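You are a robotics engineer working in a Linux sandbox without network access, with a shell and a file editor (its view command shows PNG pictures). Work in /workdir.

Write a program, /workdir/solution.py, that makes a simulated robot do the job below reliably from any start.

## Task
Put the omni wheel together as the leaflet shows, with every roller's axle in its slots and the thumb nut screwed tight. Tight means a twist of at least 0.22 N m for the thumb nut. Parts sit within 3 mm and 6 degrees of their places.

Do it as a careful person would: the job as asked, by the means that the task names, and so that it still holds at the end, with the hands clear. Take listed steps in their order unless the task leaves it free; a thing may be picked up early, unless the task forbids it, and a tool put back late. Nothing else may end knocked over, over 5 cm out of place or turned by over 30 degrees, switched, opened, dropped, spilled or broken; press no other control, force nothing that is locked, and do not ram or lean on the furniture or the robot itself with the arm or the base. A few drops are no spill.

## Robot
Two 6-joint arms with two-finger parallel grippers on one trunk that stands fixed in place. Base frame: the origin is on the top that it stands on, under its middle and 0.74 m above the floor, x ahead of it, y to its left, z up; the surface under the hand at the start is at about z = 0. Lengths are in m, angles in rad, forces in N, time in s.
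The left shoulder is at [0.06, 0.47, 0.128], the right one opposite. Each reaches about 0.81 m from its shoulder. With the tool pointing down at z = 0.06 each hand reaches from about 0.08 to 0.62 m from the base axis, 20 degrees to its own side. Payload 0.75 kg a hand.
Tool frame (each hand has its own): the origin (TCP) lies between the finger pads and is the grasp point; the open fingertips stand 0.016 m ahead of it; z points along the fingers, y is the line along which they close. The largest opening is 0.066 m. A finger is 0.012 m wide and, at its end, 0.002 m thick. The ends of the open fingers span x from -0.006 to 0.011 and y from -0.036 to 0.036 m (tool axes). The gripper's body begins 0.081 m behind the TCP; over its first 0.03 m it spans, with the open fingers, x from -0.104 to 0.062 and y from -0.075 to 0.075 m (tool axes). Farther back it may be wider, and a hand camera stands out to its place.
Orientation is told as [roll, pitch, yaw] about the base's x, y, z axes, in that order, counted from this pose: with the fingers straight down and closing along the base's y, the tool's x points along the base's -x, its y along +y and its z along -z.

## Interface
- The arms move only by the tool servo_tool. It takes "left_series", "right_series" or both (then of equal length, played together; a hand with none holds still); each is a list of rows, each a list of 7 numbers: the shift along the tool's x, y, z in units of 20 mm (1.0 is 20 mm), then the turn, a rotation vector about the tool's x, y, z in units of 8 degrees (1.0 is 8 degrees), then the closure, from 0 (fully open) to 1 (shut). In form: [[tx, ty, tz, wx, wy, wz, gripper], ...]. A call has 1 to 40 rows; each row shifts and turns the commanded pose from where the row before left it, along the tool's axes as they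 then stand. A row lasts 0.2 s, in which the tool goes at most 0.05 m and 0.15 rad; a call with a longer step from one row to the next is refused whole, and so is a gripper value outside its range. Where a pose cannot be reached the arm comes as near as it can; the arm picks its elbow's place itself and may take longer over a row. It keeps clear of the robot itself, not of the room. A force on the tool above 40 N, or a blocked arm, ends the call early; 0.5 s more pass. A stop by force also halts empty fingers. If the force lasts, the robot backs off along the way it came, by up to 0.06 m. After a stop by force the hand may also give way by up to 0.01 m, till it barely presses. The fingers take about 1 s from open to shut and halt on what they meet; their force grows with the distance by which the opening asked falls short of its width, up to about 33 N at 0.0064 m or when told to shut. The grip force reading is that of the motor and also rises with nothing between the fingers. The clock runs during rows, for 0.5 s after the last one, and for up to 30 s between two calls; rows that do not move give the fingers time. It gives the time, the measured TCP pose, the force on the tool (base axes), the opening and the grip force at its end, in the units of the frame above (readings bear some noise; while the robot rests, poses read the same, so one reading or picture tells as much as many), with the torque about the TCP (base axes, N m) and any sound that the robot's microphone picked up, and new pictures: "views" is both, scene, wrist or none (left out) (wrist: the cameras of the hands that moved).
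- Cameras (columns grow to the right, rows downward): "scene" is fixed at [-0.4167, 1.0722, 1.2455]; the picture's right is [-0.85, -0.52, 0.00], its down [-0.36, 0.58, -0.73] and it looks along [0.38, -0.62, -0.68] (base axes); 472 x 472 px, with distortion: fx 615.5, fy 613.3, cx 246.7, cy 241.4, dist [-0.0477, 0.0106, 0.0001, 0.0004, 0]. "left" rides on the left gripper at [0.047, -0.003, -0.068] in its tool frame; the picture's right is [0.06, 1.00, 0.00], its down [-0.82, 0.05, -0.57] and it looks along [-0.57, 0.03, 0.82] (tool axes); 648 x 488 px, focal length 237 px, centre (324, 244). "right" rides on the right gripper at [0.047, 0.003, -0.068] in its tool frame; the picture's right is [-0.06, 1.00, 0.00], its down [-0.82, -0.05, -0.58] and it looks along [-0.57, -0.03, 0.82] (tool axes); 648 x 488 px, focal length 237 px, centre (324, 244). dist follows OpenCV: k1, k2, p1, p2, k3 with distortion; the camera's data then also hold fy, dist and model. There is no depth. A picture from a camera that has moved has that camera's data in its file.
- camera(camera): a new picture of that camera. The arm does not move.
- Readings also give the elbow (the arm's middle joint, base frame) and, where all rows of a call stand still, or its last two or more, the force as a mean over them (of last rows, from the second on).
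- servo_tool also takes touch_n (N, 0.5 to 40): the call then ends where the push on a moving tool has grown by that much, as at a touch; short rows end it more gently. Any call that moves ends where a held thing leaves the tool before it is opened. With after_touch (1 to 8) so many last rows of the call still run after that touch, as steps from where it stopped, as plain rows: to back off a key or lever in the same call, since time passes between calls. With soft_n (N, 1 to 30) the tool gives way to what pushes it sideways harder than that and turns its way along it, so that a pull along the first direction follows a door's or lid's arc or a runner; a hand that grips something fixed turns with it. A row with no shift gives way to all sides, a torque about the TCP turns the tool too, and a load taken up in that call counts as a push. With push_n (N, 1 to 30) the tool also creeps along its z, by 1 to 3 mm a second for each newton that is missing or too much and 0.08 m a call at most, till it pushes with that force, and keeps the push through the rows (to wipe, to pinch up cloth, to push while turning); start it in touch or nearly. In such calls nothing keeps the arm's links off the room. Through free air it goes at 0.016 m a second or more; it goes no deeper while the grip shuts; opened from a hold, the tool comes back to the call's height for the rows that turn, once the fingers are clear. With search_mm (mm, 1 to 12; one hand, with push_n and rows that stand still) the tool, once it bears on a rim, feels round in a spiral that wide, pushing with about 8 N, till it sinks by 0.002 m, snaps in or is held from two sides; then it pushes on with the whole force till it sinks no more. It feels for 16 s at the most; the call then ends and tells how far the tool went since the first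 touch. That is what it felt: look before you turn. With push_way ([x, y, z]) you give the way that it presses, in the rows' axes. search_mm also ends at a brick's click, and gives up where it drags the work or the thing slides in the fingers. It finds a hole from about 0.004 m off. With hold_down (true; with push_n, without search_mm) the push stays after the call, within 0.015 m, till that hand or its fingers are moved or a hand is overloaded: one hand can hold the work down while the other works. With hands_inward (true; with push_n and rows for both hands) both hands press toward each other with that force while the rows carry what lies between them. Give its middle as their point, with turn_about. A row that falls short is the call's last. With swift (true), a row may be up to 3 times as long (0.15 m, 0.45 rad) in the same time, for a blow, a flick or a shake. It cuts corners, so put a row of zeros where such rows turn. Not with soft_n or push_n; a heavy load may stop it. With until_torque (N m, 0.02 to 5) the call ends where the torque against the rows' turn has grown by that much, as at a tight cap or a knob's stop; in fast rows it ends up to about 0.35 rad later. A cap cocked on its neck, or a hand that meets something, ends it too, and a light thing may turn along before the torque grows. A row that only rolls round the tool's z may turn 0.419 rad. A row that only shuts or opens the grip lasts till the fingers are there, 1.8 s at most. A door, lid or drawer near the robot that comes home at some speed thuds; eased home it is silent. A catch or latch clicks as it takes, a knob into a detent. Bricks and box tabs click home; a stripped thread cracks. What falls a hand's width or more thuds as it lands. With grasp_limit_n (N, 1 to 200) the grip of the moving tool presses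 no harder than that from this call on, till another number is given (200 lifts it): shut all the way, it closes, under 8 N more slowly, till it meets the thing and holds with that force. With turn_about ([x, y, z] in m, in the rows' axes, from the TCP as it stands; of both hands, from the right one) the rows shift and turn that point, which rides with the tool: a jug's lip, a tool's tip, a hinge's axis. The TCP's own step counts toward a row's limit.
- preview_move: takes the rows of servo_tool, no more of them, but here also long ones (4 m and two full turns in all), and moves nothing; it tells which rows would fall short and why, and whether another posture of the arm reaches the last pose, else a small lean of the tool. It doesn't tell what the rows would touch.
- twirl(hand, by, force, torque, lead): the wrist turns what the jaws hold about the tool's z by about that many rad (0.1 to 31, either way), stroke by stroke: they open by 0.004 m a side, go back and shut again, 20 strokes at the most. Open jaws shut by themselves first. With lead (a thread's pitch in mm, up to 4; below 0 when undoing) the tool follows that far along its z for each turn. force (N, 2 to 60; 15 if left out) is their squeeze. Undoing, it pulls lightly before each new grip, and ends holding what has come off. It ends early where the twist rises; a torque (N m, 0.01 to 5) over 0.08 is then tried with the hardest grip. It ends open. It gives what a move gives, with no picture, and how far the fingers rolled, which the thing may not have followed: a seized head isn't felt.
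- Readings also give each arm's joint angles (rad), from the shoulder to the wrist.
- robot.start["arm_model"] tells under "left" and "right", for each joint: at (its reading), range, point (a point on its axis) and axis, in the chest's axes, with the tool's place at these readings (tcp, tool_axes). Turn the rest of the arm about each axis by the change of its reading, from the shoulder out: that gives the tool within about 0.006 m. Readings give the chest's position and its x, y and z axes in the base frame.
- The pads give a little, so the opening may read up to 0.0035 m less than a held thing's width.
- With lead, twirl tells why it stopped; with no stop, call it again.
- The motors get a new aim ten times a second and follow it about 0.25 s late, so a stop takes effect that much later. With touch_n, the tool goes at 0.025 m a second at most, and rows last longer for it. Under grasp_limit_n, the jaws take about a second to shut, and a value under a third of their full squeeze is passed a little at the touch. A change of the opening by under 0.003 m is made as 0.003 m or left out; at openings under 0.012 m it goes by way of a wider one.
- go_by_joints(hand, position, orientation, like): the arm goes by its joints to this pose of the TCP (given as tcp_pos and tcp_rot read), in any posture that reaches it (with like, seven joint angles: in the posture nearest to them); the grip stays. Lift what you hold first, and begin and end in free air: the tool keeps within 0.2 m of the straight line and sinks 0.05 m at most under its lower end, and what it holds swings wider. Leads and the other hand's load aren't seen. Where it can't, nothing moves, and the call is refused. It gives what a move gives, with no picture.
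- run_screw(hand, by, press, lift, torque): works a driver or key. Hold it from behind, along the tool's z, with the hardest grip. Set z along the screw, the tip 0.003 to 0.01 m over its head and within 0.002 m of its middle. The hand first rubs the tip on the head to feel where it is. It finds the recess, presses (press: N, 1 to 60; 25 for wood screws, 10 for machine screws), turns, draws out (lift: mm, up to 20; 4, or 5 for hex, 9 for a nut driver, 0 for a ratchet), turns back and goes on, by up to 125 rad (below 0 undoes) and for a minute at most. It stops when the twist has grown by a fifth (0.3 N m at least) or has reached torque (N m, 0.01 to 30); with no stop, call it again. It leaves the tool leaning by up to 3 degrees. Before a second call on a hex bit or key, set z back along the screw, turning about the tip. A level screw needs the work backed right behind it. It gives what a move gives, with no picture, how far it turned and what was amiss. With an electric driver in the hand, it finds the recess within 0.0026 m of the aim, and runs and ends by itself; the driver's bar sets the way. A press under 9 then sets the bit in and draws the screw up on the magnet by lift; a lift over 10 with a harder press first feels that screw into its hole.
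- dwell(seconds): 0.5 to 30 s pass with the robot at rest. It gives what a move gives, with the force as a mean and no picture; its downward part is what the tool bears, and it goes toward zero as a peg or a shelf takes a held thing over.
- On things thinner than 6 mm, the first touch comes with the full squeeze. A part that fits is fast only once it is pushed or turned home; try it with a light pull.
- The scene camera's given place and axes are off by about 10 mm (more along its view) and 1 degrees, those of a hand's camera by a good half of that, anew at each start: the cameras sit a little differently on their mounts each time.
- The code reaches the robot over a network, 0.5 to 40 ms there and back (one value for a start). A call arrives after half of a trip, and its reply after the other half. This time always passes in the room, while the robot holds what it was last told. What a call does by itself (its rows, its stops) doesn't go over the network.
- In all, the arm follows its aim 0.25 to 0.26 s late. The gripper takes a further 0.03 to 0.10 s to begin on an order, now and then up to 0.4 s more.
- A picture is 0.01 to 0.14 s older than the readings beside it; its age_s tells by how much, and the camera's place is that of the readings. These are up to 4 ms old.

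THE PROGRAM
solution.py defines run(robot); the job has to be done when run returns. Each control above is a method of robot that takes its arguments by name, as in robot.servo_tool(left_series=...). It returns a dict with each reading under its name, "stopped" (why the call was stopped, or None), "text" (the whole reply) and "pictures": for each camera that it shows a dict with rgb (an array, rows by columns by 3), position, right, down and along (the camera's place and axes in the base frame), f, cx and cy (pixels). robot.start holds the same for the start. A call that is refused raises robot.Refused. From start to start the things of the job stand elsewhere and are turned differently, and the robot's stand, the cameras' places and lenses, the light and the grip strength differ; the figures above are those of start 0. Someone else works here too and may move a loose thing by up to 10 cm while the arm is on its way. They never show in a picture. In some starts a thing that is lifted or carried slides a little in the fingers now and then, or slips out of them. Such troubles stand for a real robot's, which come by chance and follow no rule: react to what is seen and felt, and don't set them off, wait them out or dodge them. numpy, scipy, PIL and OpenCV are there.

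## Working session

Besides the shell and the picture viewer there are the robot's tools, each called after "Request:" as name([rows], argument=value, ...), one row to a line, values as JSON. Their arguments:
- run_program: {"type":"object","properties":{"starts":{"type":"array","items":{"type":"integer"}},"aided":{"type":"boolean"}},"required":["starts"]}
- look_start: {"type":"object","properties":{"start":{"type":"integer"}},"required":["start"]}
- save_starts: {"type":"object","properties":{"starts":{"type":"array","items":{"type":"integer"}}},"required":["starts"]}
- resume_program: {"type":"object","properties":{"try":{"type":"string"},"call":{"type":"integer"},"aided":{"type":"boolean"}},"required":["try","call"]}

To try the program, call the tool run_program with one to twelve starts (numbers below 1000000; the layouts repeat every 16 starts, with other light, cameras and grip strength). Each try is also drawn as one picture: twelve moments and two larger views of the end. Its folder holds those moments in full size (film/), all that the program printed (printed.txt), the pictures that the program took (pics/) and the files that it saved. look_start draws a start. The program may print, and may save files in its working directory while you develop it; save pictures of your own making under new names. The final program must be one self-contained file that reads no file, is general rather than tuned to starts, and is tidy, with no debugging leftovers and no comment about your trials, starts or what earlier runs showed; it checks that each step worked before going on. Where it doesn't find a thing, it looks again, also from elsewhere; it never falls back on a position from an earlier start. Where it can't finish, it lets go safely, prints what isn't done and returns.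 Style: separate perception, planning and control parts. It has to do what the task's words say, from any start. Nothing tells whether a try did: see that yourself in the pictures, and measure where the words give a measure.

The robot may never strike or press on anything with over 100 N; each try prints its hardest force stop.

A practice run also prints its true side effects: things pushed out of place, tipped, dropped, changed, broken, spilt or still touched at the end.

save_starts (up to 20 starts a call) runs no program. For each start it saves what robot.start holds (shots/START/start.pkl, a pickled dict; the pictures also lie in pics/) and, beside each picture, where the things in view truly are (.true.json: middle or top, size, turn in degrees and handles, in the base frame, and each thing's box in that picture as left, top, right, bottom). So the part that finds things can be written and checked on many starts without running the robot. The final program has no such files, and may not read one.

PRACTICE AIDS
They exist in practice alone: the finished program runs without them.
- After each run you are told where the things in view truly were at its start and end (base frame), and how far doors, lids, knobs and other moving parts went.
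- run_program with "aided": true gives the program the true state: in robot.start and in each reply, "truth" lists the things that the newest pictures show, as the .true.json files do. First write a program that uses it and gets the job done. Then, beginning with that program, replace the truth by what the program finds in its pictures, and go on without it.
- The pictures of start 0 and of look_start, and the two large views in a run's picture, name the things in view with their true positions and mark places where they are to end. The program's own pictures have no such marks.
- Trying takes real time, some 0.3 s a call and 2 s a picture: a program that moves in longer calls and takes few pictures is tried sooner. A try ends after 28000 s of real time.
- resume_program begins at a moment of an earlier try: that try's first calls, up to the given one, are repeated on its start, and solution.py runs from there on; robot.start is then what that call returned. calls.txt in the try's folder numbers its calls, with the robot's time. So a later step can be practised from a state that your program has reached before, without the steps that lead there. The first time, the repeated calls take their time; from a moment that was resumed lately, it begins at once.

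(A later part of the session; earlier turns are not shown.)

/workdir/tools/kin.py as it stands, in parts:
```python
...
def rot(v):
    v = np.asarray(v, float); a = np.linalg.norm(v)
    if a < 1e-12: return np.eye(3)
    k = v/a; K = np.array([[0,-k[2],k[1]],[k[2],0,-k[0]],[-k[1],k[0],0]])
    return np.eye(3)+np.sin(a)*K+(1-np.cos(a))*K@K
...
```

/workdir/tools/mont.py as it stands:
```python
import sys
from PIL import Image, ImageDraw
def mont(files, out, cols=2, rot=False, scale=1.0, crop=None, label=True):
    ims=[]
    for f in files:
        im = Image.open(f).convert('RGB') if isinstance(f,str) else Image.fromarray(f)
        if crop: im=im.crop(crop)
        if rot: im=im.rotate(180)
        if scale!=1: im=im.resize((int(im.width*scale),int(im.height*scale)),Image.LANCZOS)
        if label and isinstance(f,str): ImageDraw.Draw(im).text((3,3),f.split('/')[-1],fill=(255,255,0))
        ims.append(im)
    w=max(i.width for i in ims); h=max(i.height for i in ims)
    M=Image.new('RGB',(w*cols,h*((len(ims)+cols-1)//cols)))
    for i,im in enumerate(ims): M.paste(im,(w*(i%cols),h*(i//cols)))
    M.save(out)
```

View /workdir/view/a.png

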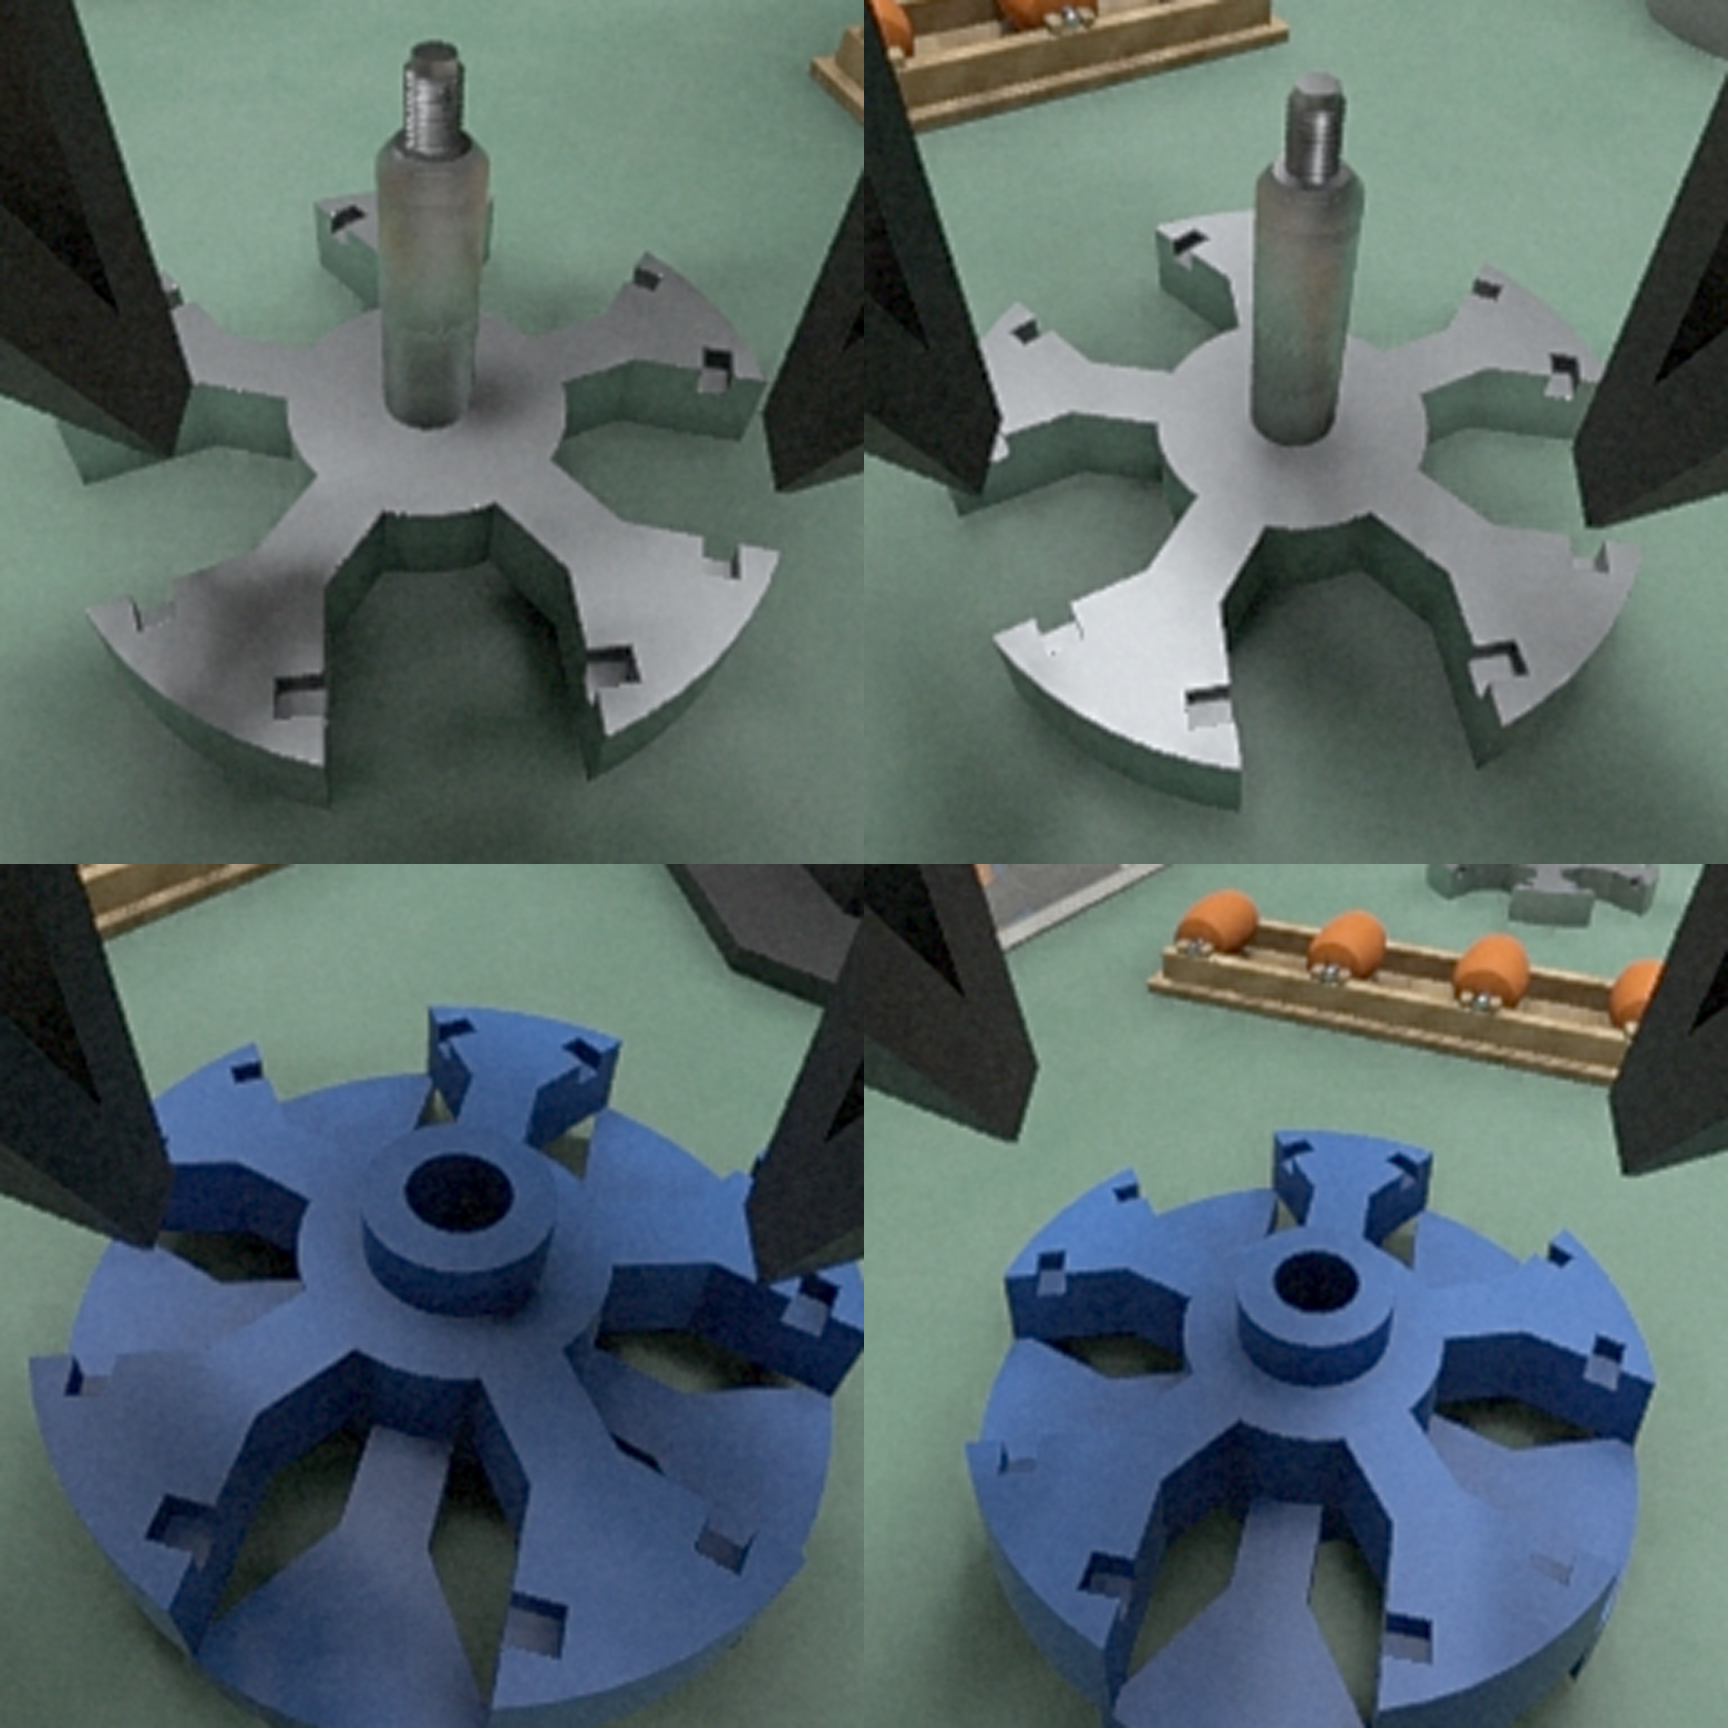

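```bash
cd /workdir; cat > tools/ba.py <<'EOF'
"""Offline: fit parametric part dimensions and camera poses to many views."""
import numpy as np, cv2, pickle, sys
from scipy.optimize import least_squares
from scipy.sparse import lil_matrix
sys.path.insert(0,'/workdir/tools')
from kin import rot, rotvec
def pose(R,p):
    T=np.eye(4); T[:3,:3]=R; T[:3,3]=p; return T
def inv(T): return pose(T[:3,:3].T,-T[:3,:3].T@T[:3,3])
def app(T,P): return P@T[:3,:3].T+T[:3,3]
def camT(p):
    R=np.c_[p['right'],p['down'],p['along']]; u,_,v=np.linalg.svd(R); return pose(u@v,p['position'])
def proj(P,f=237.1): return P[...,:2]/P[...,2:]*f+[323.5,243.5]
def line(a,b,n):
    t=(np.arange(n)+.5)/n; a=np.array(a,float); b=np.array(b,float); m=min(0.25,0.8/np.linalg.norm(b-a)); t=m+(1-2*m)*t
    return a+(b-a)*t[:,None], np.tile((b-a)/np.linalg.norm(b-a),(n,1))
def arc(r,a0,a1,z,n):
    a=a0+(a1-a0)*(np.arange(n)+.5)/n
    return np.c_[r*np.cos(a),r*np.sin(a),np.full(n,z)], np.c_[-np.sin(a),np.cos(a),0*a]
A=np.pi/5
def star_pts(P):
    u=np.array([np.cos(A),np.sin(A)]); v=np.array([np.sin(A),-np.cos(A)])
    p0=u*np.sqrt(P['rc']**2-P['s']**2)+v*P['s']; t=(P['w']-v[1]*P['s'])/u[1]; p1=u*t+v*P['s']
    p2=np.array([np.sqrt(P['R']**2-P['w']**2),P['w']]); return p0,p1,p2
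def five(E,turn=0):
    p=np.vstack([e[0] for e in E]); t=np.vstack([e[1] for e in E]); m=np.array([1,-1,1])
    p=np.vstack([p,p*m]); t=np.vstack([t,t*m])
    return [(p@rot([0,0,turn+2*A*k]).T,t@rot([0,0,turn+2*A*k]).T) for k in range(5)]
def star(P,z0,z1,slots,turn=0,bottom=True):
    p0,p1,p2=star_pts(P); E=[]; w=P['w']
    for z in ((z0,z1) if bottom else (z1,)):
        E+=[arc(P['rc'],0,np.arctan2(p0[1],p0[0]),z,3),line([*p0,z],[*p1,z],7),arc(P['R'],np.arctan2(p2[1],p2[0])+.01,A,z,10)]
        if slots and z==z1:
            a,b,e,d=P['sr']-P['sw']/2,P['sr']+P['sw']/2,P['se'],z1-P['sd']
            E+=[line([*p1,z],[a,w,z],6),line([b,w,z],[*p2,z],3)]
            for zz in (z,d): E+=[line([a,w,zz],[a,e,zz],3),line([b,w,zz],[b,e,zz],3),line([a,e,zz],[b,e,zz],3)]
            E+=[line([a,w,d],[b,w,d],3),line([a,w,d],[a,w,z],2),line([b,w,d],[b,w,z],2)]
        else: E+=[line([*p1,z],[*p2,z],12)]
    E+=[line([*p2,z0],[*p2,z1],5)]
    return five(E,turn)
def star_poly(P,slots=False,turn=0):
    p0,p1,p2=star_pts(P); w=P['w']; a=np.linspace(np.arctan2(p2[1],p2[0]),A,8)
    h=[[P['rc'],0],p0,p1]
    if slots: h+=[[P['sr']-P['sw']/2,w],[P['sr']-P['sw']/2,P['se']],[P['sr']+P['sw']/2,P['se']],[P['sr']+P['sw']/2,w]]
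    h=np.vstack([h,np.c_[np.cos(a),np.sin(a)]*P['R']]); h=np.vstack([(h*[1,-1])[::-1],h])
    return np.vstack([h@rot([0,0,turn+2*A*k])[:2,:2].T for k in range(5)])
def disc(r,n=60): a=np.arange(n)*2*np.pi/n; return np.c_[np.cos(a),np.sin(a)]*r
def limbs(c,zs,rf,dz=1e-3):
    r=rf(zs); dr=(rf(zs+dz)-rf(zs-dz))/(2*dz); rho=np.hypot(c[0],c[1]); a0=np.arctan2(c[1],c[0])
    k=np.clip((r+dr*(c[2]-zs))/rho,-1,1); E=[]
    for s in (1,-1):
        a=a0+s*np.arccos(k); E.append((np.c_[r*np.cos(a),r*np.sin(a),zs],np.c_[dr*np.cos(a),dr*np.sin(a),np.ones_like(a)]))
    return E
class Occ:
    def __init__(s,layers,res=0.25,half=70):
        s.res,s.half=res,half; n=int(2*half/res); s.m=np.zeros((len(layers),n,n),np.uint8); s.z=[(l[0],l[1]) for l in layers]
        for i,l in enumerate(layers):
            cv2.fillPoly(s.m[i],[np.round((p+half)/res*16).astype(np.int32) for p in l[2]],1,shift=4)
            s.m[i]=cv2.erode(s.m[i],np.ones((3,3)))
    def hidden(s,P,c):
        d=c-P; d/=np.linalg.norm(d,axis=1)[:,None]; Q=P[:,None]+d[:,None]*np.arange(0.7,110,0.7)[None,:,None]
        ij=np.clip(np.round((Q[...,:2]+s.half)/s.res).astype(int),0,s.m.shape[1]-1); h=np.zeros(Q.shape[:2],bool)
        for m,(z0,z1) in zip(s.m,s.z): h|=(Q[...,2]>z0+.05)&(Q[...,2]<z1-.05)&(m[ij[...,1],ij[...,0]]>0)
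        return h.any(1)
def candidates(img,uv,n,K=6):
    s=np.arange(-K-1,K+1.01,0.5); t=np.c_[-n[:,1],n[:,0]]; pr=0
    for o in (-1,0,1):
        q=(uv[:,None]+n[:,None]*s[None,:,None]+o*t[:,None]).astype(np.float32)
        pr=pr+cv2.remap(img,q[...,0],q[...,1],cv2.INTER_CUBIC,borderMode=cv2.BORDER_REPLICATE)/3
    g=np.linalg.norm(pr[:,2:]-pr[:,:-2],axis=2); s=s[1:-1]
    a,b,c=g[:,:-2],g[:,1:-1],g[:,2:]; pk=(b>a)&(b>=c)
    off=s[1:-1]+0.25*(a-c)/np.minimum(a-2*b+c,-1e-6)*pk
    return off,b*pk
def fingermask(imgs):
    v=np.max([cv2.GaussianBlur(i.astype(np.float32),(0,0),1.5)[...,1] for i in imgs],0)
    return v
class BA:
    def __init__(s,views,P,edges,layers,mask,gamma=1.0):
        s.P=dict(P); s.edges=edges; s.layers=layers; s.T=[v[1].copy() for v in views]; s.rgb=[v[0] for v in views]; s.mask=mask
        s.img=[cv2.GaussianBlur((255*(v[0]/255.)**gamma).astype(np.float32),(0,0),0.5) for v in views]; s.P.setdefault('f',237.1); s.occ=Occ(layers(s.P))
    def pts(s,P,T):
        E=s.edges(P,inv(T)[:3,3]); return np.vstack([e[0] for e in E]),np.vstack([e[1] for e in E])
    def vis(s,i,T=None):
        T=s.T[i] if T is None else T
        p,t=s.pts(s.P,T); uv=proj(app(T,p),s.P['f']); d=proj(app(T,p+t*.1),s.P['f'])-uv; l=np.linalg.norm(d,axis=1); d/=l[:,None]+1e-9
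        ok=(uv>3).all(1)&(uv<[644,484]).all(1)&(l>0.04); ij=np.clip(np.round(uv).astype(int),0,[647,487]); ok&=~s.mask[ij[:,1],ij[:,0]]
        ok&=~s.occ.hidden(p,inv(T)[:3,3]); idx=np.flatnonzero(ok)
        return idx,p[idx],uv[idx],np.c_[-d[idx,1],d[idx,0]]
    def coarse(s,i,rng=40,yaws=np.radians(np.arange(-8,9,2))):
        g=s.img[i]; gx=cv2.Sobel(g,-1,1,0)/8; gy=cv2.Sobel(g,-1,0,1)/8
        M=[np.linalg.norm(gx*np.cos(a)+gy*np.sin(a),axis=2) for a in np.arange(8)*np.pi/8]; m=np.max(M,0)+1e-6
        M=[cv2.GaussianBlur(np.pad((x/m)**6*m/(m+8)*~s.mask,rng).astype(np.float32),(0,0),1.5) for x in M]; best=(-1,)
        for y in yaws:
            T=s.T[i]@pose(rot([0,0,y]),0); idx,p,uv,n=s.vis(i,T); b=np.round(np.arctan2(n[:,1],n[:,0])/np.pi*8).astype(int)%8
            S=sum(M[k][v:v+2*rng+1,u:u+2*rng+1] for k,(u,v) in zip(b,np.round(uv).astype(int)))/len(b)
            v,u=np.unravel_index(S.argmax(),S.shape)
            if S.max()>best[0]: best=(S.max(),T,u-rng,v-rng)
        T=best[1]; T[:2,3]+=np.array(best[2:])*T[2,3]/237.1; s.T[i]=T; return best[0],best[2:]
    def match(s,i,sig):
        idx,p,uv,n=s.vis(i); off,g=candidates(s.img[i],uv,n,max(3,int(2.5*sig)))
        w=g*np.exp(-0.5*(off/sig)**2); k=w.argmax(1); r=np.arange(len(k)); g=g[r,k]; off=off[r,k]; ok=g>5
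        return idx[ok],(uv+n*off[:,None])[ok],n[ok],(g**2/(g**2+15**2))[ok]**.5
    def solve(s,names,sig,quiet=False):
        M=[s.match(i,sig) for i in range(len(s.T))]; nv=len(M); T0=[t.copy() for t in s.T]
        def unpack(x):
            P=dict(s.P); P.update({k:s.P[k]+x[6*nv+j] for j,k in enumerate(names)})
            return P,[T0[i]@pose(rot(x[6*i:6*i+3]/50),x[6*i+3:6*i+6]) for i in range(nv)]
        def res(x):
            P,T=unpack(x)
            return np.concatenate([((proj(app(T[i],s.pts(P,T[i])[0][m[0]]),P['f'])-m[1])*m[2]).sum(1)*m[3] for i,m in enumerate(M)])
        x=np.zeros(6*nv+len(names)); own=np.concatenate([np.full(len(m[0]),i) for i,m in enumerate(M)])
        for it in range(2):
            r=res(x); J=np.zeros((len(r),len(x)))
            for j in range(6):
                d=np.zeros(len(x)); d[j:6*nv:6]=1e-3; J[np.arange(len(r)),6*own+j]=(res(x+d)-r)/1e-3
            for j in range(6*nv,len(x)):
                d=np.zeros(len(x)); d[j]=1e-3; J[:,j]=(res(x+d)-r)/1e-3
            dx=np.zeros(len(x))
            for k in range(6):
                w=1/(1+((r+J@dx)/(0.5*sig))**2); H=J.T@(J*w[:,None])+0.05*np.eye(len(x)); dx=-np.linalg.solve(H,J.T@(w*r))
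            x+=dx
        s.P,s.T=unpack(x); r=res(x); s.r=r
        if names: s.occ=Occ(s.layers(s.P))
        sd=np.sqrt(np.diag(np.linalg.inv(H)))[6*nv:]*0.3
        if not quiet: print('sig',sig,'n',len(r),'med',np.median(abs(r)).round(3),' '.join(f'{k}={s.P[k]:.2f}({e:.2f})' for k,e in zip(names,sd)))
    def draw(s,i,k=3,pad=12):
        idx,p,uv,n=s.vis(i); lo=np.maximum(uv.min(0)-pad,0).astype(int); hi=(uv.max(0)+pad).astype(int)
        c=(255*(s.rgb[i][lo[1]:hi[1],lo[0]:hi[0]]/255.)**.7).astype(np.uint8); c=cv2.resize(c,None,fx=k,fy=k,interpolation=cv2.INTER_CUBIC)
        for q in (uv-lo+.5)*k-.5: cv2.circle(c,tuple(np.round(q*16).astype(int)),14,(255,0,0),-1,cv2.LINE_AA,4)
        return c[::-1,::-1].copy()
def load(run,tag,c,yaw):
    L=pickle.load(open(f'/workdir/runs/{run}/log.pkl','rb')); V=[]
    for l in L:
        if l['r']['pictures'] and l['tag'].split('_')[0]==tag:
            p=l['r']['pictures'][l['side']]; C=camT(p); C[:3,3]*=1000
            V.append((p['rgb'],inv(C)@pose(rot([0,0,np.radians(yaw)]),np.array(c)*1000),l))
    return V
def mask_of(run,side):
    L=pickle.load(open(f'/workdir/runs/{run}/log.pkl','rb'))
    v=fingermask([l['r']['pictures'][side]['rgb'] for l in L if l['r']['pictures'] and l['side']==side])
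    return cv2.dilate((v<62).astype(np.uint8),np.ones((9,9)))>0
EOF
cat > tools/fit_hub.py <<'EOF'
from ba import *
from mont import mont
P=dict(R=64,rc=23,s=5.5,w=19,sr=52,sw=6,se=25.5,sd=4,h=15,rp=7.5,zp=68,zq=71,rq=5,rs=4,zs=82.5,zt=84,rt=3)
def edges(P,c):
    k=lambda r:(lambda z:0*z+r)
    return star(P,0,P['h'],True)+[arc(P['rp'],0,2*np.pi,P['h'],24),arc(P['rq'],0,2*np.pi,P['zq'],20),arc(P['rt'],0,2*np.pi,P['zt'],16)]+limbs(c,np.linspace(P['h']+2,P['zp']-3,25),k(P['rp']))+limbs(c,np.linspace(P['zq']+2,P['zs']-1,8),k(P['rs']))+limbs(c,np.linspace(P['zp']+.5,P['zq']-.5,3),lambda z:P['rp']+(P['rq']-P['rp'])*(z-P['zp'])/(P['zq']-P['zp']))
def layers(P): return [(0,P['h']-P['sd'],[star_poly(P)]),(P['h']-P['sd'],P['h'],[star_poly(P,True)]),(P['h'],P['zp'],[disc(P['rp'])]),(P['zp'],P['zq'],[disc(P['rq'])]),(P['zq'],P['zs'],[disc(P['rs'])]),(P['zs'],P['zt'],[disc(P['rt'])])]
if __name__=='__main__':
    V=load('004_start2','hub',[0.289,0.062,0],135)
    b=BA(V,P,edges,layers,mask_of('004_start2','left'))
    for i in range(len(V)): print(b.coarse(i,yaws=np.radians(np.arange(-36,36,3))),end=' ')
    for sg in (3,2): b.solve([],sg)
    for sg in (2,1.5,1.5): b.solve(['rc','s','w','h','rp'],sg)
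    for sg in (1.5,1.5,1,1,1): b.solve([k for k in P if k not in ('R',)],sg)
    pickle.dump((b.P,b.T),open('/workdir/view/hubfit.pkl','wb'))
    mont([b.draw(i) for i in (0,1,4,7)],'/workdir/view/a.png',2)
EOF
cd tools; time python3 fit_hub.py
```

```text
(np.float32(0.40926468), (np.int64(13), np.int64(7))) (np.float32(0.26184878), (np.int64(10), np.int64(6))) (np.float32(0.35746303), (np.int64(1), np.int64(17))) (np.float32(0.32808372), (np.int64(3), np.int64(8))) (np.float32(0.27610216), (np.int64(0), np.int64(13))) (np.float32(0.38743058), (np.int64(-10), np.int64(11))) (np.float32(0.33121857), (np.int64(-9), np.int64(13))) (np.float32(0.29397154), (np.int64(-13), np.int64(12))) (np.float32(0.35221237), (np.int64(-10), np.int64(-3))) (np.float32(0.26717335), (np.int64(-9), np.int64(-5))) (np.float32(0.25128055), (np.int64(-9), np.int64(-3))) (np.float32(0.3375998), (np.int64(3), np.int64(-9))) (np.float32(0.2762816), (np.int64(8), np.int64(-5))) sig 3 n 8554 med 0.836 
sig 2 n 8575 med 0.669 
sig 2 n 8568 med 1.09 rc=25.08(0.01) s=6.41(0.01) w=18.63(0.01) h=17.62(0.02) rp=7.91(0.01)
sig 1.5 n 8565 med 0.211 rc=25.09(0.01) s=6.43(0.01) w=18.60(0.01) h=18.06(0.02) rp=7.92(0.01)
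sig 1.5 n 8564 med 0.153 rc=25.09(0.01) s=6.43(0.01) w=18.60(0.01) h=18.08(0.02) rp=7.92(0.01)
sig 1.5 n 8564 med 0.15 rc=25.08(0.01) s=6.43(0.01) w=18.60(0.01) sr=52.02(0.01) sw=5.69(0.01) se=25.18(0.01) sd=5.24(0.02) h=18.25(0.02) rp=7.92(0.01) zp=68.13(0.06) zq=71.25(0.04) rq=5.42(0.02) rs=3.87(0.01) zs=82.55(1.34) zt=84.16(0.04) rt=3.01(0.01)
sig 1.5 n 8516 med 0.109 rc=25.07(0.01) s=6.43(0.01) w=18.60(0.01) sr=52.00(0.01) sw=5.66(0.01) se=25.13(0.01) sd=5.43(0.02) h=18.25(0.02) rp=7.92(0.01) zp=67.82(0.07) zq=71.20(0.04) rq=5.45(0.01) rs=3.86(0.01) zs=82.52(1.34) zt=84.12(0.04) rt=3.01(0.01)
sig 1 n 8489 med 0.101 rc=25.08(0.01) s=6.44(0.01) w=18.59(0.01) sr=51.99(0.01) sw=5.66(0.01) se=25.11(0.01) sd=5.44(0.03) h=18.25(0.02) rp=7.91(0.01) zp=67.78(0.08) zq=71.15(0.04) rq=5.45(0.02) rs=3.88(0.01) zs=82.54(1.34) zt=84.10(0.04) rt=3.01(0.01)
sig 1 n 8490 med 0.101 rc=25.08(0.01) s=6.44(0.01) w=18.59(0.01) sr=51.99(0.01) sw=5.66(0.01) se=25.11(0.01) sd=5.44(0.03) h=18.25(0.02) rp=7.91(0.01) zp=67.78(0.08) zq=71.15(0.04) rq=5.46(0.02) rs=3.88(0.01) zs=82.54(1.34) zt=84.10(0.04) rt=3.01(0.01)
sig 1 n 8489 med 0.101 rc=25.08(0.01) s=6.44(0.01) w=18.58(0.01) sr=51.99(0.01) sw=5.66(0.01) se=25.11(0.01) sd=5.44(0.03) h=18.25(0.02) rp=7.91(0.01) zp=67.77(0.08) zq=71.15(0.04) rq=5.46(0.02) rs=3.88(0.01) zs=82.54(1.34) zt=84.10(0.04) rt=3.01(0.01)
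real	0m21.042s
user	0m22.640s
sys	0m0.891s
```

View /workdir/view/a.png

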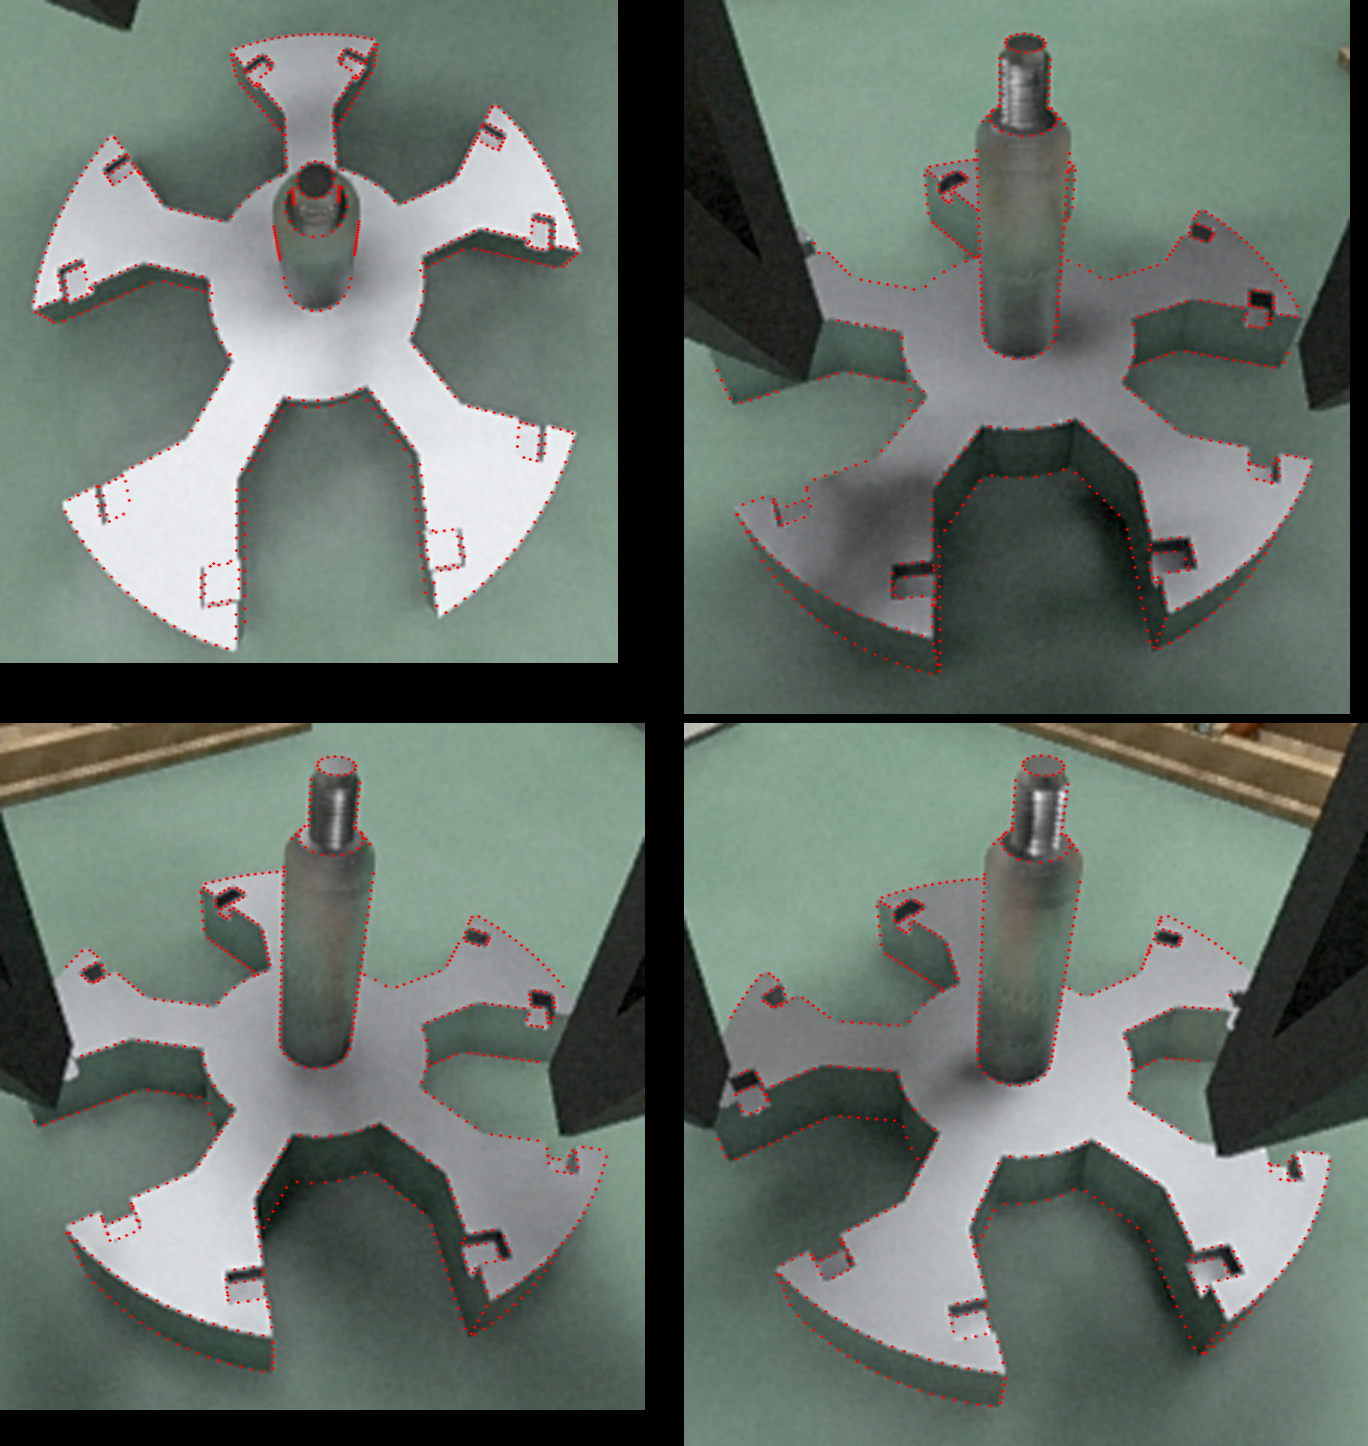

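```bash
cd /workdir/tools; cat > fit_rest.py <<'EOF'
from ba import *
from mont import mont
k=lambda r:(lambda z:0*z+r)
C=lambda r,z,n=40:arc(r,0,2*np.pi,z,n)
S=dict(R=64,rc=25,s=6.4,w=18.6,sr=52,sw=5.6,se=25.1,sd=5.4)
ML,MR=mask_of('004_start2','left'),mask_of('004_start2','right')
out=[]
def go(name,V,P,edges,layers,M,first,yaws,show,fixed=('R',)):
    b=BA(V,P,edges,layers,M)
    print(name,[round(float(b.coarse(i,yaws=np.radians(yaws))[0]),2) for i in range(len(V))])
    for sg in (3,2): b.solve([],sg,1)
    for sg in (4,3,2,1.5): b.solve(first,sg,1)
    for sg in (1.5,1.5,1): b.solve([k for k in P if k not in fixed],sg,1)
    b.solve([k for k in P if k not in fixed],1)
    pickle.dump((b.P,b.T),open(f'/workdir/view/{name}fit.pkl','wb'))
    out.extend(b.draw(i) for i in show); return b
if __name__=='__main__':
    P=dict(S,h1=13,h2=31,h3=41,rb=15,ri=8.5)
    go('blue',load('004_start2','blue',[0.313,0.443,0],-11),P,
     lambda P,c: star(P,0,P['h1'],False,A)+star(P,P['h1'],P['h2'],True)+[C(P['rb'],P['h2']),C(P['rb'],P['h3']),C(P['ri'],P['h3'])]+limbs(c,np.linspace(P['h2']+1,P['h3']-1,5),k(P['rb'])),
     lambda P:[(0,P['h1'],[star_poly(P,False,A)]),(P['h1'],P['h2']-P['sd'],[star_poly(P)]),(P['h2']-P['sd'],P['h2'],[star_poly(P,True)]),(P['h2'],P['h3'],[disc(P['rb'])])],ML,['h1','h2','h3','rb','ri'],np.arange(-36,36,3),(0,2))
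    P=dict(R=64,rc=25,s=6.4,w=18.6,h1=12,h2=24,rb=19,ri=8.5)
    go('black',load('004_start2','black',[0.525,-0.273,0],-2),P,
     lambda P,c: star(P,0,P['h1'],False)+[C(P['rb'],P['h1']),C(P['rb'],P['h2']),C(P['ri'],P['h2'])]+limbs(c,np.linspace(P['h1']+1,P['h2']-1,5),k(P['rb'])),
     lambda P:[(0,P['h1'],[star_poly(P)]),(P['h1'],P['h2'],[disc(P['rb'])])],MR,['h1','h2','rb','ri'],np.arange(-36,36,3),(0,2))
    P=dict(R=17,h=14,ri=4)
    def ne(P,c):
        v=disc(P['R'],12); return [line([*v[i],z],[*v[i-1],z],5) for i in range(12) for z in (0,P['h'])]+[line([*v[i],0],[*v[i],P['h']],4) for i in range(12)]+[C(P['ri'],P['h'],20)]
    go('nut',load('004_start2','nut',[0.499,-0.141,0],8),P,ne,lambda P:[(0,P['h'],[disc(P['R'],12)])],MR,['h','ri'],np.arange(-15,15,3),(0,2))
    mont(out,'/workdir/view/a.png',3)
EOF
time python3 fit_rest.py
```

```text
blue [0.47, 0.41, 0.32, 0.39, 0.4, 0.4, 0.39, 0.38, 0.34, 0.41, 0.34, 0.38, 0.45, 0.44, 0.37]
sig 1 n 14628 med 0.109 rc=25.06(0.01) s=6.39(0.01) w=18.67(0.00) sr=52.03(0.01) sw=5.65(0.01) se=25.12(0.01) sd=5.37(0.02) h1=11.19(0.04) h2=29.55(0.04) h3=40.65(0.04) rb=14.97(0.01) ri=8.14(0.01)
black [0.29, 0.32, 0.27, 0.33, 0.28, 0.32, 0.31, 0.28]
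sig 1 n 4345 med 0.069 rc=25.03(0.01) s=6.34(0.01) w=18.69(0.01) h1=11.28(0.02) h2=23.37(0.03) rb=20.96(0.01) ri=8.26(0.01)
nut [0.63, 0.65, 0.31, 0.62, 0.37, 0.55, 0.46, 0.3]
sig 1 n 829 med 0.077 h=10.03(0.05) ri=4.21(0.01)
real	0m50.020s
user	0m56.501s
sys	0m0.875s
```

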